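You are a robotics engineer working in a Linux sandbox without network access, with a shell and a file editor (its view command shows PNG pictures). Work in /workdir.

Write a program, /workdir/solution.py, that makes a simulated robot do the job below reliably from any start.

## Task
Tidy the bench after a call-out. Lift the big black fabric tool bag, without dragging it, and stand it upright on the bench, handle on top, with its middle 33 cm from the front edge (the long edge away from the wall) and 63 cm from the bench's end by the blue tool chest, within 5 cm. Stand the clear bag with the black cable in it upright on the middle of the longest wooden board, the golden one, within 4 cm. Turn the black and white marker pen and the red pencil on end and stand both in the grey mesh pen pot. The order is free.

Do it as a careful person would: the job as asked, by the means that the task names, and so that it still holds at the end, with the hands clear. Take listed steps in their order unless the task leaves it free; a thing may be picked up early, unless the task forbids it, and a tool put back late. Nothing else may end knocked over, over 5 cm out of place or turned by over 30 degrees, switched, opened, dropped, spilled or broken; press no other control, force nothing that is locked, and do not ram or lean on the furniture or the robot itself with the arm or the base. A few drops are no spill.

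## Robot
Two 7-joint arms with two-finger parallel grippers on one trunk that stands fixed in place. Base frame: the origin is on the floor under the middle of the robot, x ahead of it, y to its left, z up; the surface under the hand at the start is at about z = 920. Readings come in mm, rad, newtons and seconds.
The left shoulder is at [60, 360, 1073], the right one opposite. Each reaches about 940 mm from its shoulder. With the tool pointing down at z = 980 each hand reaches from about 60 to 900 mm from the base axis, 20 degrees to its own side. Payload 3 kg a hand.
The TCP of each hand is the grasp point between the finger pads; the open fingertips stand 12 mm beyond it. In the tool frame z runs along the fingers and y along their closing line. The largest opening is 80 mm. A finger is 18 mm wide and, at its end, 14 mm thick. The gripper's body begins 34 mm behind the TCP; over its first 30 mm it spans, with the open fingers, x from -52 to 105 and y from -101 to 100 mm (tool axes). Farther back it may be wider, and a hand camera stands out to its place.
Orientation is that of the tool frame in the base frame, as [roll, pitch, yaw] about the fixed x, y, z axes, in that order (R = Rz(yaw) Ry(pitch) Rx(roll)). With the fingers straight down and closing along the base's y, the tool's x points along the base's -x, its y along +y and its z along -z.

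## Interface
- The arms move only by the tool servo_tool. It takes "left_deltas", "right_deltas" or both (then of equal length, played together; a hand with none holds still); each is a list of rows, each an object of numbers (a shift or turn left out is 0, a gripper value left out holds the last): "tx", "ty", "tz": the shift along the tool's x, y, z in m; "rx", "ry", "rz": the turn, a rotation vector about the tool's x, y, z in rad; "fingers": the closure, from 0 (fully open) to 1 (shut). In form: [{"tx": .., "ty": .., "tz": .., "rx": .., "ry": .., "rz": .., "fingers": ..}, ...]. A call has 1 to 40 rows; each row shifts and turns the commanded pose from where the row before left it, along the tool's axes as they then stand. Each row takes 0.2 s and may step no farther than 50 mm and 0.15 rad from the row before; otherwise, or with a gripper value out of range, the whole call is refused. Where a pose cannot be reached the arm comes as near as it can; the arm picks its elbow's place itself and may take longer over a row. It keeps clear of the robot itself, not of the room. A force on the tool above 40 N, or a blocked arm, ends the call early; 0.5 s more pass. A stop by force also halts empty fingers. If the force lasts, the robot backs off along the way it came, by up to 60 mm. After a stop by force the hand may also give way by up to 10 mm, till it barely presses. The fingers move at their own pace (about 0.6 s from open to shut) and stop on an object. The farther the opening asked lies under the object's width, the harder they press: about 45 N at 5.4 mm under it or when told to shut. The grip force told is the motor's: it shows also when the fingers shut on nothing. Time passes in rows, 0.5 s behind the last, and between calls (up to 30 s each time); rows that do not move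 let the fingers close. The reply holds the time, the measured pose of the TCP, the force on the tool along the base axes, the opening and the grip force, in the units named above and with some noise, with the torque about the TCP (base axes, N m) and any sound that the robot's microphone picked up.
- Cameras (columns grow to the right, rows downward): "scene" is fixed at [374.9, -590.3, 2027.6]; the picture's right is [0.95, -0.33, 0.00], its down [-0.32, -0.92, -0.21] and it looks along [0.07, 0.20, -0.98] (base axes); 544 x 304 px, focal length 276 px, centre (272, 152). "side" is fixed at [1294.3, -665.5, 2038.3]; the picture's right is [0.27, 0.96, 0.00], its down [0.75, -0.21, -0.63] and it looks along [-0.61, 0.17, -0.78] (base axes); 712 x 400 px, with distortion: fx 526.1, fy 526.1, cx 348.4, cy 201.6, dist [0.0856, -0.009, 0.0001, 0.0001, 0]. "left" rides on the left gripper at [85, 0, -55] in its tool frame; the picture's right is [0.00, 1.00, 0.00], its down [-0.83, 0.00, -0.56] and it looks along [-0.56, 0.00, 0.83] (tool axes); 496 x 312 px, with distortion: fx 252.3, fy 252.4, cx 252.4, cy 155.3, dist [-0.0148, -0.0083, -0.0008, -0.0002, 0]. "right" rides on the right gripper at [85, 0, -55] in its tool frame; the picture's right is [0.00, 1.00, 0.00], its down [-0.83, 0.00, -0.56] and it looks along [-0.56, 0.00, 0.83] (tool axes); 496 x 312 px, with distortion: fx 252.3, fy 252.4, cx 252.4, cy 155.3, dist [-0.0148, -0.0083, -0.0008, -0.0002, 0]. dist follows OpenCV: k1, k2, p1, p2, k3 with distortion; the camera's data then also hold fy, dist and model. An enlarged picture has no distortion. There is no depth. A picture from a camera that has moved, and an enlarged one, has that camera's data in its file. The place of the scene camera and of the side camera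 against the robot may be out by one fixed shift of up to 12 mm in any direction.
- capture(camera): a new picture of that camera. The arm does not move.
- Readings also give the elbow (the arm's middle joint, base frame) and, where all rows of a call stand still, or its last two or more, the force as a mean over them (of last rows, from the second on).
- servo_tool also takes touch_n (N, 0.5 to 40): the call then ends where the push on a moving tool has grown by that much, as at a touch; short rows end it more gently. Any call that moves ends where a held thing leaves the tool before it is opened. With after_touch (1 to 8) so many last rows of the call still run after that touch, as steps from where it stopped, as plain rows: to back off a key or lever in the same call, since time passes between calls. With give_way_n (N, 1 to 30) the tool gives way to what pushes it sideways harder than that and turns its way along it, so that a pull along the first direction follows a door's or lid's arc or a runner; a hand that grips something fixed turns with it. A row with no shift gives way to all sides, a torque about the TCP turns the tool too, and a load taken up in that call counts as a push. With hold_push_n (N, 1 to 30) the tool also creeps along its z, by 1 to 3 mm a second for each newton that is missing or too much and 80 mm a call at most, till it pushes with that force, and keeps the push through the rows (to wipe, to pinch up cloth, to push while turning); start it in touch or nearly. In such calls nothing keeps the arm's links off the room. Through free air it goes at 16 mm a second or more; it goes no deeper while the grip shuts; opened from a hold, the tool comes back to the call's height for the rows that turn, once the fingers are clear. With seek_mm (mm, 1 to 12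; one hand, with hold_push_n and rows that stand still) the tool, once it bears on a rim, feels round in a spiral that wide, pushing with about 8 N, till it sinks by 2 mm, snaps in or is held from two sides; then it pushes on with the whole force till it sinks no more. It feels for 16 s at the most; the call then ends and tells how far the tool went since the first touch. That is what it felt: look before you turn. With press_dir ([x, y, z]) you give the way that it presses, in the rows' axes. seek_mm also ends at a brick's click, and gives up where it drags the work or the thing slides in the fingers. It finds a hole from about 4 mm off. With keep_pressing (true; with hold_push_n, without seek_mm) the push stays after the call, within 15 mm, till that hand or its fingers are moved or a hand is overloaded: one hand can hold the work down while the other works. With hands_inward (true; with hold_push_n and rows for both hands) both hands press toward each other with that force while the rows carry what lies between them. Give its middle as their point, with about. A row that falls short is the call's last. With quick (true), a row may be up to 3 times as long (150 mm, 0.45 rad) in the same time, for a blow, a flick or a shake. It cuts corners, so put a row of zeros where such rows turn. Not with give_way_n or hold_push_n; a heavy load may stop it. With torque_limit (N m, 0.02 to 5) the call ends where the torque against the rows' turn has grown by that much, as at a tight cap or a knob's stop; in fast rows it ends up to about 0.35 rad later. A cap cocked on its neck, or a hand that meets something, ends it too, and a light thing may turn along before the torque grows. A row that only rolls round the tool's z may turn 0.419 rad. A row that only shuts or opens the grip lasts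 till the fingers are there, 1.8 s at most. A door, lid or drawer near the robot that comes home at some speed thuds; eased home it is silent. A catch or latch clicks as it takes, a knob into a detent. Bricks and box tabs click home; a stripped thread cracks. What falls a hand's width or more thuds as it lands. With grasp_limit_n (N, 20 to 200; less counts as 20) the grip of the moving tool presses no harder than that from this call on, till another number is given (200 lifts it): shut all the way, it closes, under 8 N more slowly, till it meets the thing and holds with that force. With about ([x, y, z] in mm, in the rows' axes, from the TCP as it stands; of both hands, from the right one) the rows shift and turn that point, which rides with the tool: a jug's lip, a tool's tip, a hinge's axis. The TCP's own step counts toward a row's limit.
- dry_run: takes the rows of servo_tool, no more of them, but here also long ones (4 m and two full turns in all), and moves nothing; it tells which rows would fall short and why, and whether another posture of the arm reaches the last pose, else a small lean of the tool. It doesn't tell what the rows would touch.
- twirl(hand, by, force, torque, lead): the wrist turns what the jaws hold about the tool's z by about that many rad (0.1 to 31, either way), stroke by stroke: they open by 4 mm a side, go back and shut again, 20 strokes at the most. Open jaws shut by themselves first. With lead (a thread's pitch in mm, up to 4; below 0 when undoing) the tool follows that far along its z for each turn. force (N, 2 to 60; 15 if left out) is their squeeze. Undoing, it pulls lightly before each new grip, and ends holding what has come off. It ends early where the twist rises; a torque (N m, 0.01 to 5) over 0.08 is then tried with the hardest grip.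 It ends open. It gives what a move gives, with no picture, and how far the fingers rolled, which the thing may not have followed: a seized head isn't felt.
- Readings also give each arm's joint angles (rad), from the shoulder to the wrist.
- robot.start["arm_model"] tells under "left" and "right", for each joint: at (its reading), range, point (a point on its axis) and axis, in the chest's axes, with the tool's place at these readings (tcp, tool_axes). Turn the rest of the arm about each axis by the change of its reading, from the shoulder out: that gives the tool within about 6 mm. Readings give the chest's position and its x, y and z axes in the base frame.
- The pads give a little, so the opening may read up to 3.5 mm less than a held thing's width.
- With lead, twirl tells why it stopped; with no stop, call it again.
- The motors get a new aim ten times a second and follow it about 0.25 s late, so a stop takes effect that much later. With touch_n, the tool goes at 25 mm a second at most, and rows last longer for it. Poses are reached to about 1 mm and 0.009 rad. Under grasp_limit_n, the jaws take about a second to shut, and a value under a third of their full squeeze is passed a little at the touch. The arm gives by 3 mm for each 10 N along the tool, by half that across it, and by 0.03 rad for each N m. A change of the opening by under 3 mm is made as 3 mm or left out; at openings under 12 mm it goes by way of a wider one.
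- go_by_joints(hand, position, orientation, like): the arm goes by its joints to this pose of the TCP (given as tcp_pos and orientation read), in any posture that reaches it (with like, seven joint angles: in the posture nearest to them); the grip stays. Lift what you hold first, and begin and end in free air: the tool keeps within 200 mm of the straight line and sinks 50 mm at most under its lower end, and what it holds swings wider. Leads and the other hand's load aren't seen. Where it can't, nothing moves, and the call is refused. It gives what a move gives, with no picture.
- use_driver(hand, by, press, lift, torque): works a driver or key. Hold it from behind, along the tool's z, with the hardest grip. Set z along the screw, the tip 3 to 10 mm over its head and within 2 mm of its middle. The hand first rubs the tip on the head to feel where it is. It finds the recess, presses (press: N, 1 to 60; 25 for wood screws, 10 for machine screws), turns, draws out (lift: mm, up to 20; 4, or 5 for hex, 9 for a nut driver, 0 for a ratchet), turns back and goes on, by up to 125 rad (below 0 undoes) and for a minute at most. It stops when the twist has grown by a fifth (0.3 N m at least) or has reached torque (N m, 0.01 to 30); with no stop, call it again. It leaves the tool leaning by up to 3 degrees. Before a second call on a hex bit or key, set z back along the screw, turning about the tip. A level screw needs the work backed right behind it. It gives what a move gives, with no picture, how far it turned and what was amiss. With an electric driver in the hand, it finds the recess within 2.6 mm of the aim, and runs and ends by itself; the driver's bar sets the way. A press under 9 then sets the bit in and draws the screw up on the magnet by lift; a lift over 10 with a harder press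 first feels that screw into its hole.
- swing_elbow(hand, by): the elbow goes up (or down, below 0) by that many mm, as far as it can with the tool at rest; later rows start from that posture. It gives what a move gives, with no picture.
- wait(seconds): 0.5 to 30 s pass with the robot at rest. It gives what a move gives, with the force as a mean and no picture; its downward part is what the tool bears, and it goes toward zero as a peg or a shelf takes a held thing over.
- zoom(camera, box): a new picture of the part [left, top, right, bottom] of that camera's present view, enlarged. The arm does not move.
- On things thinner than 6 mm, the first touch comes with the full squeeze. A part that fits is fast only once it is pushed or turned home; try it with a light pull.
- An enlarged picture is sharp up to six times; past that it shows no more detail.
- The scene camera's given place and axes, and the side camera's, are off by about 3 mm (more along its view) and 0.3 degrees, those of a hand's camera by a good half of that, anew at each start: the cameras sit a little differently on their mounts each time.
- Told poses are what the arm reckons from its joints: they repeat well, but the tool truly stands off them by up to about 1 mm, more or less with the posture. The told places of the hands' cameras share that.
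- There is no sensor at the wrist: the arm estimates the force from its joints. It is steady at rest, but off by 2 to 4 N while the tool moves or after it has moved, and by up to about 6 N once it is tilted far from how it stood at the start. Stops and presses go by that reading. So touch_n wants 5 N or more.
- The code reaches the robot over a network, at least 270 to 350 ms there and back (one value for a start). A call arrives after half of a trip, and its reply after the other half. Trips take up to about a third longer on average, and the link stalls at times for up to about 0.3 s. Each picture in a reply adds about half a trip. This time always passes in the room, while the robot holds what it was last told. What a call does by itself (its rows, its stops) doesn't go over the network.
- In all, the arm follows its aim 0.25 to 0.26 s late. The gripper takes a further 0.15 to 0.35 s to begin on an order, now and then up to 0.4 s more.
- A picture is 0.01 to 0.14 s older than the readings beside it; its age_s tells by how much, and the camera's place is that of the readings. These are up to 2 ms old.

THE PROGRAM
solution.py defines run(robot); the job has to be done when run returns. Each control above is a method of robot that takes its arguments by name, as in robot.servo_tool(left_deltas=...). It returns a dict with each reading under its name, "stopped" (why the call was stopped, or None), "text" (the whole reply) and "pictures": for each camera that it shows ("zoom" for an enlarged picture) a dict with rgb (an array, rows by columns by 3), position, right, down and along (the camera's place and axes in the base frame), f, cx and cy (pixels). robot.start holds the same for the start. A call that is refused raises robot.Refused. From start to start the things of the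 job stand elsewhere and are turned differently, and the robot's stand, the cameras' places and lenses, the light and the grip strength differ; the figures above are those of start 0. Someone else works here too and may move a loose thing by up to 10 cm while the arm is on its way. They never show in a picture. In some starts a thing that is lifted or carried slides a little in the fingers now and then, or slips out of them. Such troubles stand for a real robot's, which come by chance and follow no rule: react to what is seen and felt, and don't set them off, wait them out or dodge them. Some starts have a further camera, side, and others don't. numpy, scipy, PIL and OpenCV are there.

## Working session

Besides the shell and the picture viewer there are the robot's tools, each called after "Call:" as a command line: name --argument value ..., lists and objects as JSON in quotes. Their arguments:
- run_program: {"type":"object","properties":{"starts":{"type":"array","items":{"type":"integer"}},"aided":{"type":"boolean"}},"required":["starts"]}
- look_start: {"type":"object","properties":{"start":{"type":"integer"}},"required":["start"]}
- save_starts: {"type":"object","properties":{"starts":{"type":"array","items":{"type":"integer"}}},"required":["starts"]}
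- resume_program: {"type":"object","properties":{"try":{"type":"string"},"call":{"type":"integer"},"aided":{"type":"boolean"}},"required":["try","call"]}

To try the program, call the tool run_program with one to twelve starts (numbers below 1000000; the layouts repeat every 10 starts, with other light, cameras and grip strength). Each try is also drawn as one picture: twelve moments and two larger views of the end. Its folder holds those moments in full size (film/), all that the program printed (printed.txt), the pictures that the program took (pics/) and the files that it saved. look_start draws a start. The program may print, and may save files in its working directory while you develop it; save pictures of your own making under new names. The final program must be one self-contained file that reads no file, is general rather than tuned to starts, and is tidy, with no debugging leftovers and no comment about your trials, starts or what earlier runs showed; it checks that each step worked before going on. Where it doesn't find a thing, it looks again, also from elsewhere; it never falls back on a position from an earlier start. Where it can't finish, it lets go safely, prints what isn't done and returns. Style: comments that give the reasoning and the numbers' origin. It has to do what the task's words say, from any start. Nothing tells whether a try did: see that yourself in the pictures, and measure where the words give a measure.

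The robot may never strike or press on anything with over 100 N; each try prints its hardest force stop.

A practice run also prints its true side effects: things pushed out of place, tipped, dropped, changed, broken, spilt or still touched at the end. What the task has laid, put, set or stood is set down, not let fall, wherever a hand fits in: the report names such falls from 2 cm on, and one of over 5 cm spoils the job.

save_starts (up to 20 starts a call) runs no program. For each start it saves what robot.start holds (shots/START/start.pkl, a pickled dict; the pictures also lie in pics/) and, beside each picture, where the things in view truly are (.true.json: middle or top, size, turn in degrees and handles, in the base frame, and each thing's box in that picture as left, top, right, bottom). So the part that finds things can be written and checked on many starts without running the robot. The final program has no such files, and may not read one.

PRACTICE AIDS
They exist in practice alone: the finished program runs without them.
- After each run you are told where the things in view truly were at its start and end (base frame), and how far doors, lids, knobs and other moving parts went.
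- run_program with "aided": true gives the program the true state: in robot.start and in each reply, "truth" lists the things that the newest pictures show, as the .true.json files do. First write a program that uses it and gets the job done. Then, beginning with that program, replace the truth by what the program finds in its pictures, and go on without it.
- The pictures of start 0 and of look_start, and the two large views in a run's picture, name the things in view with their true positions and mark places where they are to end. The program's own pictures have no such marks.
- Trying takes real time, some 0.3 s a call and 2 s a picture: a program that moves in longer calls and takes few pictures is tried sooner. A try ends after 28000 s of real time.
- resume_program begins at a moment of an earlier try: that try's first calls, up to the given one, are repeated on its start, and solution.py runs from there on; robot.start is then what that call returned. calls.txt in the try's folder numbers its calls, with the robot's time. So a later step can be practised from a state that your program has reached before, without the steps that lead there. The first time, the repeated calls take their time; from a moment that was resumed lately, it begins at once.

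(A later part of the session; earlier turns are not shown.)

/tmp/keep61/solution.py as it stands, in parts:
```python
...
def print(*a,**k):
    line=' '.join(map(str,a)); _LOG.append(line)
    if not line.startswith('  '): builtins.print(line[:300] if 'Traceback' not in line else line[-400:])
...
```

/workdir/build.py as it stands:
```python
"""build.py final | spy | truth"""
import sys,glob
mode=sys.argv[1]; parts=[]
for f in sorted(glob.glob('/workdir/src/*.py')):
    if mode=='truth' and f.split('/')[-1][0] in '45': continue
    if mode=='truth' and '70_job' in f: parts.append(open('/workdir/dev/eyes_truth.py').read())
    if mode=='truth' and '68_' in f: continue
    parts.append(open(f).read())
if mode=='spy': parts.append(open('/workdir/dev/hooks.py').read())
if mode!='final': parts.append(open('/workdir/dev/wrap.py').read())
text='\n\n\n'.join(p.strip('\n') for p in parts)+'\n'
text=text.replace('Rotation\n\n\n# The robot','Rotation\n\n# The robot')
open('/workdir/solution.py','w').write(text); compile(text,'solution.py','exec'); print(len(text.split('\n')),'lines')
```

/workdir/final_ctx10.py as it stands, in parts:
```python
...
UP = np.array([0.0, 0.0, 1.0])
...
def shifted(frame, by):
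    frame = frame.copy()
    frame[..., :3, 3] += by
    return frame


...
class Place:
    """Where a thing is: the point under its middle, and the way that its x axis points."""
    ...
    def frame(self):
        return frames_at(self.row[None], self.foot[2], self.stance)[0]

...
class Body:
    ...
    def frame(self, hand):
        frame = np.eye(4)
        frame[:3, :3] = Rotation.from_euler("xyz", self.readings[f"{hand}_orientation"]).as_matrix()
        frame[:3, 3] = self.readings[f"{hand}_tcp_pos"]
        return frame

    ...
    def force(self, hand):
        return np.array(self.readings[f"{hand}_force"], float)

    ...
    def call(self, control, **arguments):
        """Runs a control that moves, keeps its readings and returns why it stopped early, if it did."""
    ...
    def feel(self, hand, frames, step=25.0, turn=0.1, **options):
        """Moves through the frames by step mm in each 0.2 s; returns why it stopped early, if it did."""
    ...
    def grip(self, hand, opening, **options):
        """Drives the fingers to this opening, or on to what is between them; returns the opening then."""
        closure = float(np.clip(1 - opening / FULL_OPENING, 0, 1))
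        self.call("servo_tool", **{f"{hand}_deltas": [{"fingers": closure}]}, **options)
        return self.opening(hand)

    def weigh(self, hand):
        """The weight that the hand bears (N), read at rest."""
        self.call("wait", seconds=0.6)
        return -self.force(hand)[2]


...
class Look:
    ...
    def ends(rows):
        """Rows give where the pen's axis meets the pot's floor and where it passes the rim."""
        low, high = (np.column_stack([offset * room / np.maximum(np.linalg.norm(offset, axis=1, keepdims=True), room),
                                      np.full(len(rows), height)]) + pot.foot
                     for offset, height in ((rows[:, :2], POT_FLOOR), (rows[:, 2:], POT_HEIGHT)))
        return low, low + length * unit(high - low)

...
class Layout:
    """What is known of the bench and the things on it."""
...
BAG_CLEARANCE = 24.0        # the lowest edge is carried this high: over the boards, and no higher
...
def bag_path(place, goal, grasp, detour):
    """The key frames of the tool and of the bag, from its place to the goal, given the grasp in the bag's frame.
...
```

```bash
cd /workdir && cp final_ctx10.py solution.py && cat >> solution.py <<'E'


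def run(robot):
    layout = Layout(); 
    class B(Body):
        def __init__(s, robot): s.robot=robot; s.readings=robot.start; s.holding=None
    body = B(robot)
    def bag():
        r = robot.capture(camera='scene'); t = r['truth']; t = t['things'] if isinstance(t, dict) else t
        return [k for k in t if 'tool bag' in k['name']][0]
    b = bag()
    place = Place(np.array([689., 158., 920.]), np.radians(-94))
    grasp = np.linalg.inv(place.frame) @ body.frame('left')
    print('grasp at', grasp[:3, 3].round(1))
    tool, _ = bag_path(place, Place(np.array([650., 264., 920.]), np.radians(-90)), grasp, np.zeros(3))
    lifting = tool[2:6]
    rows = body.rows('left', lifting, 4, 0.03)
    for i, row in enumerate(rows):
        st = body.call('servo_tool', left_deltas=[row])
        k = bag() if i % 4 == 3 else None
        print(i + 1, body.force('left'), round(float(np.linalg.norm(body.force('left')))), st or '', (k['centre'], k['tilt'], k['foot_top_z']) if k else '')
    body.grip('left', 54)
    robot.wait(seconds=1.5)
    print(bag())
E
```

```text
(no output)
```

Call:
resume_program --try "038_start108" --call 86 --aided true

```text
start 108: the program ran to its end; ended at 240 s after 30 calls; force stops 0; side effects: packed tool bag was let fall 3 cm into its place; picture: runs/043_start108/film.png
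truly, at the start (base frame, mm): packed tool bag middle [647.0, 163.0, 1042.0], turned -94.0 degrees; bench wing top top [820.0, 280.0, 920.0], turned -90.0 degrees; bagged cable middle [595.0, -313.0, 1020.0], turned -129.0 degrees; oak sign board middle [890.0, -30.0, 929.0], turned -90.0 degrees; marker pen middle [406.0, -163.0, 929.0], turned 166.0 degrees; pen pot middle [583.0, -57.0, 969.0], turned 43.0 degrees; pencil middle [390.0, 307.0, 924.0], turned -129.0 degrees
truly, at the end (base frame, mm): packed tool bag middle [722.0, 148.0, 1052.0], turned -95.0 degrees; bench wing top top [820.0, 280.0, 920.0], turned -90.0 degrees; bagged cable middle [595.0, -313.0, 1020.0], turned -129.0 degrees; oak sign board middle [895.0, -33.0, 929.0], turned -90.0 degrees; marker pen middle [406.0, -163.0, 929.0], turned 166.0 degrees; pen pot middle [583.0, -57.0, 969.0], turned 43.0 degrees; pencil middle [390.0, 307.0, 924.0], turned -129.0 degrees; maple plaque middle [893.0, 280.0, 929.0], turned -89.0 degrees; bench brush middle [785.0, 540.0, 959.0], turned -88.0 degrees
grasp at [  3.2  55.9 235.8]
1 [ 6.6 -2.3 -1.4] 7  
2 [ 4.6 -0.4 -5.1] 7  
3 [ 3.6  0.6 -9.7] 10  
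4 [  0.7   1.5 -17.9] 18  ([681.0, 159.0, 1045.0], 3, [916.0, 1175.0])
5 [ -2.4   1.2 -23.2] 23  
6 [ -1.    0.6 -20.2] 20  
7 [ -0.2   0.8 -22.4] 22  
8 [ -0.2   0.8 -20.8] 21  ([684.0, 159.0, 1050.0], 9, [909.0, 1192.0])
9 [  0.8   1.6 -21. ] 21  
10 [  0.2   1.4 -21.7] 22  
11 [  0.1   2.6 -22.2] 22  
12 [  0.3   1.  -25.3] 25  ([687.0, 158.0, 1055.0], 15, [904.0, 1207.0])
13 [  0.5   1.1 -24. ] 24  
14 [  0.7   1.7 -24.6] 25  
15 [ -1.    1.4 -21.7] 22  
16 [  0.4   0.5 -23. ] 23  ([685.0, 159.0, 1071.0], 18, [914.0, 1227.0])
17 [  0.3   1.3 -25.5] 26  
18 [  0.5   1.3 -23.7] 24  
19 [  0.8   2.5 -24.9] 25  
20 [ -0.1   1.9 -25.3] 25  ([685.0, 159.0, 1086.0], 18, [930.0, 1243.0])
21 [ -2.1   1.1 -24.7] 25  
{'name': 'packed tool bag', 'centre': [722.0, 148.0, 1052.0], 'size': [270.0, 257.0, 245.0], 'yaw': -95.0, 'tilt': 5, 'foot_top_z': [917.0, 1186.0]}
```

```bash
cd /workdir && python build.py final && cmp solution.py final_ctx10.py && cmp solution.py runs/038_start108/solution.py && echo same
```

```text
1892 lines
same
```

Call:
run_program --starts '[1110,2221,3332,4443,5554,6665,7776,8887,9998,11109]' --aided false

```text
start 1110: the program ran to its end; ended at 548 s after 265 calls; force stops 0; side effects: none; picture: runs/044_start1110/film.png
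truly, at the start (base frame, mm): packed tool bag middle [466.0, -315.0, 1042.0], turned -93.0 degrees; bench wing top top [670.0, -170.0, 920.0], turned -90.0 degrees; bagged cable middle [534.0, -598.0, 1020.0], turned -64.0 degrees; oak sign board middle [740.0, -480.0, 929.0], turned -90.0 degrees; marker pen middle [249.0, -724.0, 929.0], turned 84.0 degrees; pen pot middle [493.0, -765.0, 969.0], turned -49.0 degrees; pencil middle [267.0, -497.0, 924.0], turned -64.0 degrees; sponge middle [525.0, 65.0, 936.0]; bench brush middle [635.0, 90.0, 959.0], turned -88.0 degrees; rubber stamp middle [500.0, 175.0, 959.0], turned -78.0 degrees
truly, at the end (base frame, mm): packed tool bag middle [492.0, -187.0, 1042.0], turned -90.0 degrees; bench wing top top [670.0, -170.0, 920.0], turned -90.0 degrees; bagged cable middle [736.0, -478.0, 1038.0], turned -106.0 degrees; oak sign board middle [740.0, -480.0, 929.0], turned -90.0 degrees; marker pen middle [480.0, -748.0, 991.0], turned -35.0 degrees; pen pot middle [493.0, -765.0, 969.0], turned -49.0 degrees; pencil middle [477.0, -763.0, 996.0], turned -176.0 degrees
truly, parts that move: letter c key slides from 0 (shut) to 2 (open) mm: -0 at the start, -0 to -0 on the way, -0 at the end; spray bottle trigger turns from 0 (shut) to 20 (open) degrees: -0 at the start, -0 to -0 on the way, -0 at the end
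Trouble: it has slipped out of the fingers
Trouble: the pencil is no longer where it was seen
All is done.

start 2221: the program ran to its end; ended at 668 s after 304 calls; force stops 0; side effects: none; picture: runs/044_start2221/film.png
truly, at the start (base frame, mm): packed tool bag middle [497.0, 347.0, 1042.0], turned -93.0 degrees; bench wing top top [720.0, 480.0, 920.0], turned -90.0 degrees; bagged cable middle [621.0, 71.0, 1020.0], turned -178.0 degrees; oak sign board middle [790.0, 170.0, 929.0], turned -90.0 degrees; marker pen middle [405.0, -65.0, 929.0], turned -10.0 degrees; pen pot middle [443.0, 98.0, 969.0], turned -4.0 degrees; pencil middle [301.0, 418.0, 924.0], turned 72.0 degrees; spare collet middle [710.0, -80.0, 929.0], turned -90.0 degrees; straight router bit middle [790.0, -75.0, 955.0], turned -90.0 degrees
truly, at the end (base frame, mm): packed tool bag middle [548.0, 468.0, 1042.0], turned -90.0 degrees; bench wing top top [720.0, 480.0, 920.0], turned -90.0 degrees; bagged cable middle [789.0, 170.0, 1038.0], turned -178.0 degrees; oak sign board middle [790.0, 170.0, 929.0], turned -90.0 degrees; marker pen middle [459.0, 105.0, 990.0], turned 24.0 degrees; pen pot middle [443.0, 98.0, 969.0], turned -4.0 degrees; pencil middle [445.0, 113.0, 995.0], turned -108.0 degrees
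truly, parts that move: spray bottle trigger turns from 0 (shut) to 20 (open) degrees: -0 at the start, -0 to -0 on the way, -0 at the end
Trouble: the marker is no longer where it was seen
Trouble: it has slipped out of the fingers
Trouble: no way to handle the pencil was found
All is done.

start 3332: the program ran to its end; ended at 574 s after 270 calls; force stops 0; side effects: none; picture: runs/044_start3332/film.png
truly, at the start (base frame, mm): packed tool bag middle [489.0, 489.0, 1042.0], turned -45.0 degrees; bench wing top top [523.0, 778.0, 920.0], turned -45.0 degrees; bagged cable middle [615.0, 311.0, 1020.0], turned -82.0 degrees; oak sign board middle [792.0, 608.0, 929.0], turned -45.0 degrees; marker pen middle [526.0, 173.0, 929.0], turned -61.0 degrees; pen pot middle [694.0, 157.0, 969.0], turned 106.0 degrees; pencil middle [394.0, 294.0, 924.0], turned -82.0 degrees
truly, at the end (base frame, mm): packed tool bag middle [411.0, 648.0, 1042.0], turned -45.0 degrees; bench wing top top [523.0, 778.0, 920.0], turned -45.0 degrees; bagged cable middle [790.0, 610.0, 1038.0], turned -3.0 degrees; oak sign board middle [792.0, 608.0, 929.0], turned -45.0 degrees; marker pen middle [696.0, 156.0, 992.0], turned 123.0 degrees; pen pot middle [694.0, 157.0, 969.0], turned 106.0 degrees; pencil middle [709.0, 170.0, 997.0], turned 4.0 degrees
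truly, parts that move: spray bottle trigger turns from 0 (shut) to 20 (open) degrees: -0 at the start, -0 to -0 on the way, -0 at the end
Trouble: it has slipped out of the fingers
All is done.

start 4443: the program ran to its end; ended at 562 s after 253 calls; force stops 0; side effects: none; picture: runs/044_start4443/film.png
truly, at the start (base frame, mm): packed tool bag middle [633.0, 507.0, 1042.0], turned 179.0 degrees; bench wing top top [820.0, 680.0, 920.0], turned -90.0 degrees; bagged cable middle [700.0, 294.0, 1020.0], turned 179.0 degrees; oak sign board middle [890.0, 370.0, 929.0], turned -90.0 degrees; marker pen middle [379.0, 126.0, 929.0], turned -143.0 degrees; pen pot middle [503.0, 193.0, 969.0], turned -90.0 degrees; pencil middle [365.0, 440.0, 924.0], turned 67.0 degrees
truly, at the end (base frame, mm): packed tool bag middle [648.0, 665.0, 1042.0], turned 180.0 degrees; bench wing top top [820.0, 680.0, 920.0], turned -90.0 degrees; bagged cable middle [891.0, 370.0, 1038.0], turned 179.0 degrees; oak sign board middle [890.0, 370.0, 929.0], turned -90.0 degrees; marker pen middle [495.0, 208.0, 990.0], turned 119.0 degrees; pen pot middle [503.0, 193.0, 969.0], turned -90.0 degrees; pencil middle [507.0, 214.0, 997.0], turned -57.0 degrees
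truly, parts that move: spray bottle trigger turns from 0 (shut) to 20 (open) degrees: -0 at the start, -0 to -0 on the way, -0 at the end
All is done.

start 5554: the program ran to its end; ended at 577 s after 271 calls; force stops 0; side effects: none; picture: runs/044_start5554/film.png
truly, at the start (base frame, mm): packed tool bag middle [625.0, 311.0, 1042.0], turned -86.0 degrees; bench wing top top [820.0, 480.0, 920.0], turned -90.0 degrees; bagged cable middle [549.0, -110.0, 1020.0], turned -3.0 degrees; oak sign board middle [806.0, 55.0, 929.0], turned -6.0 degrees; marker pen middle [386.0, -67.0, 929.0], turned -77.0 degrees; pen pot middle [456.0, 67.0, 969.0], turned -107.0 degrees; pencil middle [390.0, 238.0, 924.0], turned -124.0 degrees
truly, at the end (base frame, mm): packed tool bag middle [645.0, 468.0, 1042.0], turned -90.0 degrees; bench wing top top [820.0, 480.0, 920.0], turned -90.0 degrees; bagged cable middle [809.0, 55.0, 1038.0], turned -3.0 degrees; oak sign board middle [806.0, 55.0, 929.0], turned -6.0 degrees; marker pen middle [459.0, 51.0, 990.0], turned -75.0 degrees; pen pot middle [456.0, 67.0, 969.0], turned -107.0 degrees; pencil middle [446.0, 49.0, 997.0], turned 107.0 degrees
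truly, parts that move: spray bottle trigger turns from 0 (shut) to 20 (open) degrees: -0 at the start, -0 to -0 on the way, -0 at the end
Trouble: it has slipped out of the fingers
All is done.

start 6665: the program ran to its end; ended at 565 s after 259 calls; force stops 0; side effects: none; picture: runs/044_start6665/film.png
truly, at the start (base frame, mm): packed tool bag middle [541.0, 50.0, 1042.0], turned -90.0 degrees; bench wing top top [770.0, 230.0, 920.0], turned -90.0 degrees; bagged cable middle [631.0, -308.0, 1020.0], turned 2.0 degrees; oak sign board middle [840.0, -80.0, 929.0], turned -90.0 degrees; marker pen middle [358.0, -84.0, 929.0], turned 67.0 degrees; pen pot middle [526.0, -169.0, 969.0], turned 142.0 degrees; pencil middle [371.0, 242.0, 924.0], turned 179.0 degrees; sponge middle [625.0, 465.0, 936.0]; bench brush middle [735.0, 490.0, 959.0], turned -88.0 degrees; maple plaque middle [840.0, 230.0, 929.0], turned -90.0 degrees; rubber stamp middle [600.0, 575.0, 959.0], turned -78.0 degrees
truly, at the end (base frame, mm): packed tool bag middle [599.0, 218.0, 1042.0], turned -90.0 degrees; bench wing top top [770.0, 230.0, 920.0], turned -90.0 degrees; bagged cable middle [842.0, -82.0, 1038.0], turned -138.0 degrees; oak sign board middle [840.0, -80.0, 929.0], turned -90.0 degrees; marker pen middle [535.0, -185.0, 990.0], turned 107.0 degrees; pen pot middle [526.0, -169.0, 969.0], turned 142.0 degrees; pencil middle [540.0, -161.0, 996.0], turned 24.0 degrees
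truly, parts that move: spray bottle trigger turns from 0 (shut) to 20 (open) degrees: -0 at the start, -0 to -0 on the way, -0 at the end
All is done.

start 7776: the program ran to its end; ended at 526 s after 244 calls; force stops 0; side effects: none; picture: runs/044_start7776/film.png
truly, at the start (base frame, mm): packed tool bag middle [502.0, 156.0, 1042.0], turned -94.0 degrees; bench wing top top [720.0, 380.0, 920.0], turned -90.0 degrees; bagged cable middle [597.0, -109.0, 1020.0], turned -104.0 degrees; oak sign board middle [834.0, 100.0, 929.0], turned -84.0 degrees; marker pen middle [283.0, -219.0, 929.0], turned -22.0 degrees; pen pot middle [358.0, -103.0, 969.0], turned 146.0 degrees; pencil middle [307.0, 189.0, 924.0], turned 70.0 degrees
truly, at the end (base frame, mm): packed tool bag middle [550.0, 367.0, 1042.0], turned -89.0 degrees; bench wing top top [720.0, 380.0, 920.0], turned -90.0 degrees; bagged cable middle [831.0, 103.0, 1038.0], turned -44.0 degrees; oak sign board middle [834.0, 100.0, 929.0], turned -84.0 degrees; marker pen middle [369.0, -116.0, 990.0], turned -47.0 degrees; pen pot middle [358.0, -103.0, 969.0], turned 146.0 degrees; pencil middle [376.0, -103.0, 996.0], turned 145.0 degrees
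truly, parts that move: spray bottle trigger turns from 0 (shut) to 20 (open) degrees: -0 at the start, -0 to -0 on the way, -0 at the end
All is done.

start 8887: the program ran to its end; ended at 549 s after 252 calls; force stops 0; side effects: none; picture: runs/044_start8887/film.png
truly, at the start (base frame, mm): packed tool bag middle [513.0, -290.0, 1042.0], turned -86.0 degrees; bench wing top top [670.0, -70.0, 920.0], turned -90.0 degrees; bagged cable middle [570.0, -584.0, 1020.0], turned -161.0 degrees; oak sign board middle [740.0, -380.0, 929.0], turned -90.0 degrees; marker pen middle [234.0, -655.0, 929.0], turned 7.0 degrees; pen pot middle [224.0, -559.0, 969.0], turned 155.0 degrees; pencil middle [308.0, -414.0, 924.0], turned -121.0 degrees; bench brush middle [635.0, 190.0, 959.0], turned -88.0 degrees; sponge middle [525.0, 165.0, 936.0]; maple plaque middle [740.0, -70.0, 929.0], turned -90.0 degrees
truly, at the end (base frame, mm): packed tool bag middle [496.0, -85.0, 1042.0], turned -90.0 degrees; bench wing top top [670.0, -70.0, 920.0], turned -90.0 degrees; bagged cable middle [739.0, -376.0, 1038.0], turned -81.0 degrees; oak sign board middle [740.0, -380.0, 929.0], turned -90.0 degrees; marker pen middle [233.0, -545.0, 990.0], turned 67.0 degrees; pen pot middle [224.0, -559.0, 969.0], turned 155.0 degrees; pencil middle [218.0, -540.0, 996.0], turned -110.0 degrees
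truly, parts that move: spray bottle trigger turns from 0 (shut) to 20 (open) degrees: -0 at the start, -0 to -0 on the way, -0 at the end
Trouble: no way to handle the pencil was found
All is done.

start 9998: the program ran to its end; ended at 620 s after 275 calls; force stops 0; side effects: none; picture: runs/044_start9998/film.png
truly, at the start (base frame, mm): packed tool bag middle [647.0, 162.0, 1042.0], turned -94.0 degrees; bench wing top top [820.0, 280.0, 920.0], turned -90.0 degrees; bagged cable middle [595.0, -314.0, 1020.0], turned -129.0 degrees; oak sign board middle [890.0, -30.0, 929.0], turned -90.0 degrees; marker pen middle [406.0, -163.0, 929.0], turned 166.0 degrees; pen pot middle [583.0, -57.0, 969.0], turned 43.0 degrees; pencil middle [390.0, 307.0, 924.0], turned -129.0 degrees; sponge middle [675.0, 515.0, 936.0]; bench brush middle [785.0, 540.0, 959.0], turned -88.0 degrees
truly, at the end (base frame, mm): packed tool bag middle [648.0, 266.0, 1042.0], turned -90.0 degrees; bench wing top top [820.0, 280.0, 920.0], turned -90.0 degrees; bagged cable middle [875.0, -34.0, 1038.0], turned -129.0 degrees; oak sign board middle [890.0, -30.0, 929.0], turned -90.0 degrees; marker pen middle [589.0, -71.0, 990.0], turned -55.0 degrees; pen pot middle [583.0, -57.0, 969.0], turned 43.0 degrees; pencil middle [567.0, -53.0, 996.0], turned -176.0 degrees
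truly, parts that move: spray bottle trigger turns from 0 (shut) to 20 (open) degrees: -0 at the start, -0 to -0 on the way, -0 at the end
Trouble: the marker is no longer where it was seen
All is done.

start 11109: the program ran to its end; ended at 577 s after 265 calls; force stops 0; side effects: none; picture: runs/044_start11109/film.png
truly, at the start (base frame, mm): packed tool bag middle [508.0, 128.0, 1042.0], turned 87.0 degrees; bench wing top top [720.0, 280.0, 920.0], turned -90.0 degrees; bagged cable middle [608.0, -282.0, 1020.0], turned 119.0 degrees; oak sign board middle [778.0, -40.0, 929.0], turned -101.0 degrees; marker pen middle [275.0, -254.0, 929.0], turned 134.0 degrees; pen pot middle [414.0, -148.0, 969.0], turned 116.0 degrees; pencil middle [276.0, -6.0, 924.0], turned -58.0 degrees; spare collet middle [710.0, -280.0, 929.0], turned -90.0 degrees; straight router bit middle [790.0, -275.0, 955.0], turned -90.0 degrees; v groove router bit middle [820.0, -275.0, 953.0], turned -90.0 degrees; cutter block middle [820.0, -275.0, 934.0], turned 0.0 degrees; ball nose router bit middle [850.0, -275.0, 952.0], turned -90.0 degrees; maple plaque middle [790.0, 280.0, 929.0], turned -90.0 degrees; bench brush middle [685.0, 540.0, 959.0], turned -88.0 degrees; sponge middle [575.0, 515.0, 936.0]
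truly, at the end (base frame, mm): packed tool bag middle [549.0, 268.0, 1042.0], turned 90.0 degrees; bench wing top top [720.0, 280.0, 920.0], turned -90.0 degrees; bagged cable middle [779.0, -39.0, 1038.0], turned -161.0 degrees; oak sign board middle [778.0, -40.0, 929.0], turned -101.0 degrees; marker pen middle [427.0, -157.0, 990.0], turned 146.0 degrees; pen pot middle [414.0, -148.0, 969.0], turned 116.0 degrees; pencil middle [398.0, -141.0, 995.0], turned 9.0 degrees
truly, parts that move: letter c key slides from 0 (shut) to 2 (open) mm: -0 at the start, -0 to -0 on the way, -0 at the end; escape key slides from 0 (shut) to 2 (open) mm: -0 at the start, -0 to -0 on the way, -0 at the end; letter f key slides from 0 (shut) to 2 (open) mm: -0 at the start, -0 to -0 on the way, -0 at the end; spray bottle trigger turns from 0 (shut) to 20 (open) degrees: -0 at the start, -0 to -0 on the way, -0 at the end
All is done.
```

```bash
cd /workdir && python - <<'E'
import numpy as np
R={1110:((492,-187),(670,-170),-90,(736,-478),(740,-480),(493,-765),(480,-748),(477,-763)),
2221:((548,468),(720,480),-90,(789,170),(790,170),(443,98),(459,105),(445,113)),
3332:((411,648),(523,778),-45,(790,610),(792,608),(694,157),(696,156),(709,170)),
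4443:((648,665),(820,680),-90,(891,370),(890,370),(503,193),(495,208),(507,214)),
5554:((645,468),(820,480),-90,(809,55),(806,55),(456,67),(459,51),(446,49)),
6665:((599,218),(770,230),-90,(842,-82),(840,-80),(526,-169),(535,-185),(540,-161)),
7776:((550,367),(720,380),-90,(831,103),(834,100),(358,-103),(369,-116),(376,-103)),
8887:((496,-85),(670,-70),-90,(739,-376),(740,-380),(224,-559),(233,-545),(218,-540)),
9998:((648,266),(820,280),-90,(875,-34),(890,-30),(583,-57),(589,-71),(567,-53)),
11109:((549,268),(720,280),-90,(779,-39),(778,-40),(414,-148),(427,-157),(398,-141))}
for s,(b,w,yaw,p,bo,pot,m,pe) in R.items():
    a=np.radians(yaw+90); inward=np.array([np.cos(a),np.sin(a)])
    g=np.array(w)-155*inward
    d=lambda a,b: round(float(np.linalg.norm(np.subtract(a,b))))
    print(s,'bag',d(b,g),'pouch',d(p,bo),'marker',d(m,pot),'pencil',d(pe,pot))
from PIL import Image, ImageDraw
import glob
W,H=298,187
runs=sorted(glob.glob('runs/044_*'),key=lambda r:int(r.split('start')[1]))
im=Image.new('RGB',(W*5,H*2))
for i,r in enumerate(runs):
    f=sorted(glob.glob(r+'/pics/*.png'))[-1]
    t=Image.open(f).convert('RGB').resize((W,H)); ImageDraw.Draw(t).text((4,4),r.split('start')[1],fill=(0,255,0)); im.paste(t,(i%5*W,i//5*H))
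im.save('v/ends.png')
E
```

```text
1110 bag 29 pouch 4 marker 21 pencil 16
2221 bag 21 pouch 1 marker 17 pencil 15
3332 bag 21 pouch 3 marker 2 pencil 20
4443 bag 23 pouch 1 marker 17 pencil 21
5554 bag 23 pouch 3 marker 16 pencil 21
6665 bag 20 pouch 3 marker 18 pencil 16
7776 bag 20 pouch 4 marker 17 pencil 18
8887 bag 24 pouch 4 marker 17 pencil 20
9998 bag 22 pouch 16 marker 15 pencil 16
11109 bag 20 pouch 1 marker 16 pencil 17
```

View /workdir/v/ends.png

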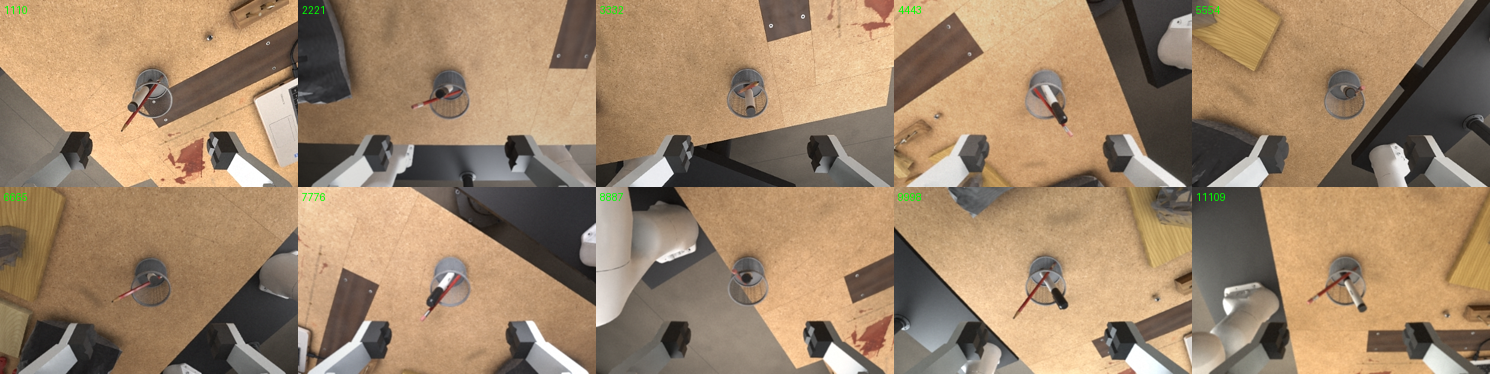

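```bash
cd /workdir && for r in runs/044_*; do echo $r $(grep -m1 " wait" $r/calls.txt); done; grep -n -i -B1 -A6 "swing\|drag" src_ctx3/*.py | cut -c1-200 | head -60
```

```text
runs/044_start1110 61 152.7 s wait
runs/044_start11109 64 168.2 s wait
runs/044_start2221 62 156.9 s wait
runs/044_start3332 62 155.8 s wait
runs/044_start4443 63 160.4 s wait
runs/044_start5554 62 155.0 s wait
runs/044_start6665 67 173.7 s wait
runs/044_start7776 67 171.4 s wait
runs/044_start8887 63 163.7 s wait
runs/044_start9998 63 162.3 s wait
src_ctx3/60_plans.py-64-
src_ctx3/60_plans.py:65:    Lifted straight up, the bag would swing under its handle and scrape its far edge over the bench.
src_ctx3/60_plans.py-66-    So it is first tipped on that edge till it hangs true, and is set down the same way.
src_ctx3/60_plans.py-67-    """
src_ctx3/60_plans.py-68-    tipping = [turned(np.eye(4), [1, 0, 0], BAG_HANG * share, BAG_PIVOT) for share in (0, 0.5, 1)]
src_ctx3/60_plans.py-69-    hanging = shifted(tipping[-1], BAG_CLEARANCE * UP)
src_ctx3/60_plans.py-70-    midway = upright((place.foot + goal.foot) / 2 + detour, (place.yaw + goal.yaw) / 2)
src_ctx3/60_plans.py-71-    bag = ([place.frame @ tip for tip in tipping] + [frame @ hanging for frame in (place.frame, midway, goal.frame)]
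--
src_ctx3/60_plans.py-131-
src_ctx3/60_plans.py:132:    On a wedge only the pads' lowest points bear, and the pouch can swing about them: so they
src_ctx3/60_plans.py-133-    are put right above its middle.
src_ctx3/60_plans.py-134-    """
src_ctx3/60_plans.py-135-    pinch = POUCH_PINCH_HEIGHT * UP
src_ctx3/60_plans.py-136-    grasp = pose(pinch + PAD_REACH * UP - [side * np.sign(lean) * PAD_HALF_WIDTH, 0, 0], -UP, np.array([side, 0.0, 0.0]))
src_ctx3/60_plans.py-137-    return turned(grasp, [0, side, 0], lean, pinch)
src_ctx3/60_plans.py-138-
```

```bash
cd /workdir && cat > /tmp/tail.py <<'E'


def run(robot):
    class B(Body):
        def __init__(s, robot): s.robot=robot; s.readings=robot.start; s.holding=None
    body = B(robot); hand = 'left' if robot.start['left_width'] < 20 else 'right'
    def bag():
        r = robot.capture(camera='scene'); t = r['truth']; t = t['things'] if isinstance(t, dict) else t
        return [k for k in t if 'tool bag' in k['name']][0]
    def show(tag):
        k = bag(); r = body.readings
        print(tag, 'tcp', r[hand+'_tcp_pos'], 'F', r[hand+'_force'], 'T', r[hand+'_wrist_torque'], 'w', r[hand+'_width'], r[hand+'_gripper_force'], k['centre'], k['tilt'], k['foot_top_z'])
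    print(hand, robot.start[hand+'_orientation']); show('grip')
    body.grip(hand, 0, grasp_limit_n=200); show('hard')
    start = body.frame(hand)
    for h in range(10, 91, 10):
        st = body.feel(hand, [shifted(start, h * UP)], step=4); show(f'{h} {st or ""}')
    robot.wait(seconds=3); show('wait')
E
cat final_ctx10.py /tmp/tail.py > solution.py
```

```text
(no output)
```

Call:
resume_program --try "044_start6665" --call 65 --aided true

```text
start 6665: the program ran to its end; ended at 192 s after 23 calls; force stops 0; side effects: tool bag is still touched; picture: runs/045_start6665/film.png
truly, at the start (base frame, mm): packed tool bag middle [541.0, 50.0, 1042.0], turned -90.0 degrees; bench wing top top [770.0, 230.0, 920.0], turned -90.0 degrees; bagged cable middle [631.0, -308.0, 1020.0], turned 2.0 degrees; oak sign board middle [840.0, -80.0, 929.0], turned -90.0 degrees; marker pen middle [358.0, -84.0, 929.0], turned 67.0 degrees; pen pot middle [526.0, -169.0, 969.0], turned 142.0 degrees; pencil middle [371.0, 242.0, 924.0], turned 179.0 degrees; sponge middle [625.0, 465.0, 936.0]; bench brush middle [735.0, 490.0, 959.0], turned -88.0 degrees; maple plaque middle [840.0, 230.0, 929.0], turned -90.0 degrees; rubber stamp middle [600.0, 575.0, 959.0], turned -78.0 degrees
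truly, at the end (base frame, mm): packed tool bag middle [583.0, 50.0, 1118.0], turned -90.0 degrees; bench wing top top [770.0, 230.0, 920.0], turned -90.0 degrees; bagged cable middle [631.0, -308.0, 1020.0], turned 2.0 degrees; oak sign board middle [840.0, -80.0, 929.0], turned -90.0 degrees; marker pen middle [358.0, -84.0, 929.0], turned 67.0 degrees; pen pot middle [526.0, -169.0, 969.0], turned 142.0 degrees; pencil middle [371.0, 242.0, 924.0], turned 179.0 degrees; maple plaque middle [840.0, 230.0, 929.0], turned -90.0 degrees
left [-3.14, 0.002, 1.569]
grip tcp [600.4, 48.5, 1154.4] F [2.9, 0.0, 1.1] T [-0.22, 0.0, 0.03] w 10.7 43.1 [542.0, 50.0, 1042.0] 0 [920.0, 1165.0]
hard tcp [600.4, 48.5, 1154.4] F [2.5, 0.4, 1.1] T [-0.21, 0.12, 0.05] w 10.7 43.1 [542.0, 50.0, 1042.0] 0 [920.0, 1165.0]
10  tcp [598.9, 48.6, 1155.7] F [-1.3, 0.0, -19.1] T [0.14, 0.04, 0.07] w 10.7 42.6 [542.0, 50.0, 1044.0] 1 [920.0, 1168.0]
20  tcp [602.0, 48.7, 1182.6] F [-0.2, -0.3, -23.2] T [-0.1, 0.14, -0.16] w 10.4 43.4 [569.0, 50.0, 1060.0] 12 [914.0, 1207.0]
30  tcp [599.9, 48.4, 1184.0] F [1.4, -0.5, -21.3] T [0.3, 0.33, -0.02] w 10.5 43.1 [567.0, 50.0, 1061.0] 12 [914.0, 1208.0]
40  tcp [600.4, 49.2, 1194.4] F [0.6, -1.0, -24.8] T [0.08, 0.02, -0.06] w 10.5 42.8 [579.0, 50.0, 1068.0] 18 [911.0, 1225.0]
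50  tcp [600.7, 48.0, 1205.1] F [1.1, 0.7, -25.1] T [0.04, 0.33, 0.0] w 10.5 43.4 [582.0, 49.0, 1078.0] 19 [920.0, 1236.0]
60  tcp [600.1, 48.8, 1213.6] F [0.3, 0.9, -26.6] T [-0.1, 0.08, -0.03] w 10.5 42.8 [582.0, 50.0, 1087.0] 19 [929.0, 1245.0]
70  tcp [600.9, 48.5, 1224.5] F [-0.1, 0.6, -26.3] T [-0.02, 0.15, -0.15] w 10.5 42.3 [582.0, 51.0, 1098.0] 19 [939.0, 1256.0]
80  tcp [599.9, 48.2, 1234.0] F [1.4, 0.6, -25.5] T [-0.14, 0.17, -0.05] w 10.5 42.6 [581.0, 51.0, 1108.0] 19 [949.0, 1266.0]
90  tcp [601.1, 49.3, 1244.9] F [-0.3, -0.4, -24.6] T [0.03, 0.09, -0.16] w 10.5 43.2 [583.0, 49.0, 1118.0] 19 [959.0, 1277.0]
wait tcp [601.1, 49.3, 1244.9] F [-0.3, -0.4, -24.6] T [0.03, 0.09, -0.16] w 10.5 43.2 [583.0, 50.0, 1118.0] 19 [960.0, 1277.0]
```

```bash
cd /workdir && cat > /tmp/tail.py <<'E'


def run(robot):
    class B(Body):
        def __init__(s, robot): s.robot=robot; s.readings=robot.start; s.holding=None
    body = B(robot); hand = 'left' if robot.start['left_width'] < 20 else 'right'
    def bag():
        r = robot.capture(camera='scene'); t = r['truth']; t = t['things'] if isinstance(t, dict) else t
        return [k for k in t if 'tool bag' in k['name']][0]
    def show(tag):
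        k = bag(); r = body.readings
        print(tag, 'tcp', r[hand+'_tcp_pos'], 'F', r[hand+'_force'], k['centre'], k['tilt'], k['foot_top_z'])
    show('carried')
    body.feel(hand, [shifted(body.frame(hand), EXTRA * UP)], step=4); body.weigh(hand); show('raised')
    body.grip(hand, 54); robot.wait(seconds=1.5); show('dropped')
E
(cat final_ctx10.py /tmp/tail.py; echo "EXTRA = 16") > solution.py
```

```text
(no output)
```

Call:
resume_program --try "044_start6665" --call 67 --aided true

```text
start 6665: the program ran to its end; ended at 182 s after 7 calls; force stops 0; side effects: tool bag was dropped, not set down; packed tool bag was let fall 5 cm into its place; picture: runs/046_start6665/film.png
truly, at the start (base frame, mm): packed tool bag middle [541.0, 50.0, 1042.0], turned -90.0 degrees; bench wing top top [770.0, 230.0, 920.0], turned -90.0 degrees; bagged cable middle [631.0, -308.0, 1020.0], turned 2.0 degrees; oak sign board middle [840.0, -80.0, 929.0], turned -90.0 degrees; marker pen middle [358.0, -84.0, 929.0], turned 67.0 degrees; pen pot middle [526.0, -169.0, 969.0], turned 142.0 degrees; pencil middle [371.0, 242.0, 924.0], turned 179.0 degrees; sponge middle [625.0, 465.0, 936.0]; bench brush middle [735.0, 490.0, 959.0], turned -88.0 degrees; maple plaque middle [840.0, 230.0, 929.0], turned -90.0 degrees; rubber stamp middle [600.0, 575.0, 959.0], turned -78.0 degrees
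truly, at the end (base frame, mm): packed tool bag middle [590.0, 51.0, 1042.0], turned -90.0 degrees; bench wing top top [770.0, 230.0, 920.0], turned -90.0 degrees; bagged cable middle [631.0, -308.0, 1020.0], turned 2.0 degrees; oak sign board middle [840.0, -80.0, 929.0], turned -90.0 degrees; marker pen middle [358.0, -84.0, 929.0], turned 67.0 degrees; pen pot middle [526.0, -169.0, 969.0], turned 142.0 degrees; pencil middle [371.0, 242.0, 924.0], turned 179.0 degrees
carried tcp [561.4, 49.5, 1215.6] F [1.0, -0.6, -25.4] [544.0, 51.0, 1090.0] 19 [931.0, 1248.0]
raised tcp [561.0, 49.7, 1231.6] F [0.1, -0.4, -25.1] [544.0, 51.0, 1106.0] 19 [947.0, 1264.0]
dropped tcp [560.6, 49.5, 1233.2] F [1.4, 1.1, 0.8] [590.0, 51.0, 1042.0] 0 [920.0, 1165.0]
```

```bash
cd /workdir && (cat final_ctx10.py /tmp/tail.py; echo "EXTRA = 23") > solution.py
```

```text
(no output)
```

Call:
resume_program --try "044_start6665" --call 67 --aided true

```text
start 6665: the program ran to its end; ended at 183 s after 7 calls; force stops 0; side effects: tool bag was dropped, not set down; packed tool bag was let fall 6 cm into its place; picture: runs/047_start6665/film.png
truly, at the start (base frame, mm): packed tool bag middle [541.0, 50.0, 1042.0], turned -90.0 degrees; bench wing top top [770.0, 230.0, 920.0], turned -90.0 degrees; bagged cable middle [631.0, -308.0, 1020.0], turned 2.0 degrees; oak sign board middle [840.0, -80.0, 929.0], turned -90.0 degrees; marker pen middle [358.0, -84.0, 929.0], turned 67.0 degrees; pen pot middle [526.0, -169.0, 969.0], turned 142.0 degrees; pencil middle [371.0, 242.0, 924.0], turned 179.0 degrees; sponge middle [625.0, 465.0, 936.0]; bench brush middle [735.0, 490.0, 959.0], turned -88.0 degrees; maple plaque middle [840.0, 230.0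, 929.0], turned -90.0 degrees; rubber stamp middle [600.0, 575.0, 959.0], turned -78.0 degrees
truly, at the end (base frame, mm): packed tool bag middle [589.0, 51.0, 1042.0], turned -90.0 degrees; bench wing top top [770.0, 230.0, 920.0], turned -90.0 degrees; bagged cable middle [631.0, -308.0, 1020.0], turned 2.0 degrees; oak sign board middle [840.0, -80.0, 929.0], turned -90.0 degrees; marker pen middle [358.0, -84.0, 929.0], turned 67.0 degrees; pen pot middle [526.0, -169.0, 969.0], turned 142.0 degrees; pencil middle [371.0, 242.0, 924.0], turned 179.0 degrees
carried tcp [561.4, 49.5, 1215.6] F [1.0, -0.6, -25.4] [544.0, 51.0, 1090.0] 19 [931.0, 1248.0]
raised tcp [561.8, 50.0, 1238.1] F [0.6, -0.6, -25.5] [545.0, 51.0, 1113.0] 19 [954.0, 1271.0]
dropped tcp [561.0, 49.7, 1239.0] F [0.1, 0.1, 0.4] [589.0, 51.0, 1042.0] 0 [920.0, 1165.0]
```

```bash
cd /workdir && (cat final_ctx10.py /tmp/tail.py; echo "EXTRA = 9") > solution.py
```

```text
(no output)
```

Call:
resume_program --try "044_start6665" --call 67 --aided true

```text
start 6665: the program ran to its end; ended at 183 s after 7 calls; force stops 0; side effects: packed tool bag was let fall 5 cm into its place; picture: runs/048_start6665/film.png
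truly, at the start (base frame, mm): packed tool bag middle [541.0, 50.0, 1042.0], turned -90.0 degrees; bench wing top top [770.0, 230.0, 920.0], turned -90.0 degrees; bagged cable middle [631.0, -308.0, 1020.0], turned 2.0 degrees; oak sign board middle [840.0, -80.0, 929.0], turned -90.0 degrees; marker pen middle [358.0, -84.0, 929.0], turned 67.0 degrees; pen pot middle [526.0, -169.0, 969.0], turned 142.0 degrees; pencil middle [371.0, 242.0, 924.0], turned 179.0 degrees; sponge middle [625.0, 465.0, 936.0]; bench brush middle [735.0, 490.0, 959.0], turned -88.0 degrees; maple plaque middle [840.0, 230.0, 929.0], turned -90.0 degrees; rubber stamp middle [600.0, 575.0, 959.0], turned -78.0 degrees
truly, at the end (base frame, mm): packed tool bag middle [587.0, 48.0, 1042.0], turned -90.0 degrees; bench wing top top [770.0, 230.0, 920.0], turned -90.0 degrees; bagged cable middle [631.0, -308.0, 1020.0], turned 2.0 degrees; oak sign board middle [840.0, -80.0, 929.0], turned -90.0 degrees; marker pen middle [358.0, -84.0, 929.0], turned 67.0 degrees; pen pot middle [526.0, -169.0, 969.0], turned 142.0 degrees; pencil middle [371.0, 242.0, 924.0], turned 179.0 degrees; maple plaque middle [840.0, 230.0, 929.0], turned -90.0 degrees
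carried tcp [561.4, 49.5, 1215.6] F [1.0, -0.6, -25.4] [544.0, 51.0, 1090.0] 19 [931.0, 1248.0]
raised tcp [561.1, 49.2, 1225.9] F [0.6, -0.1, -25.8] [544.0, 50.0, 1100.0] 19 [942.0, 1259.0]
dropped tcp [560.9, 49.4, 1224.8] F [0.3, 0.2, 0.6] [587.0, 48.0, 1042.0] 0 [920.0, 1165.0]
```

```bash
cd /workdir && python build.py final && cmp solution.py runs/044_start1110/solution.py && echo same
```

```text
1892 lines
same
```

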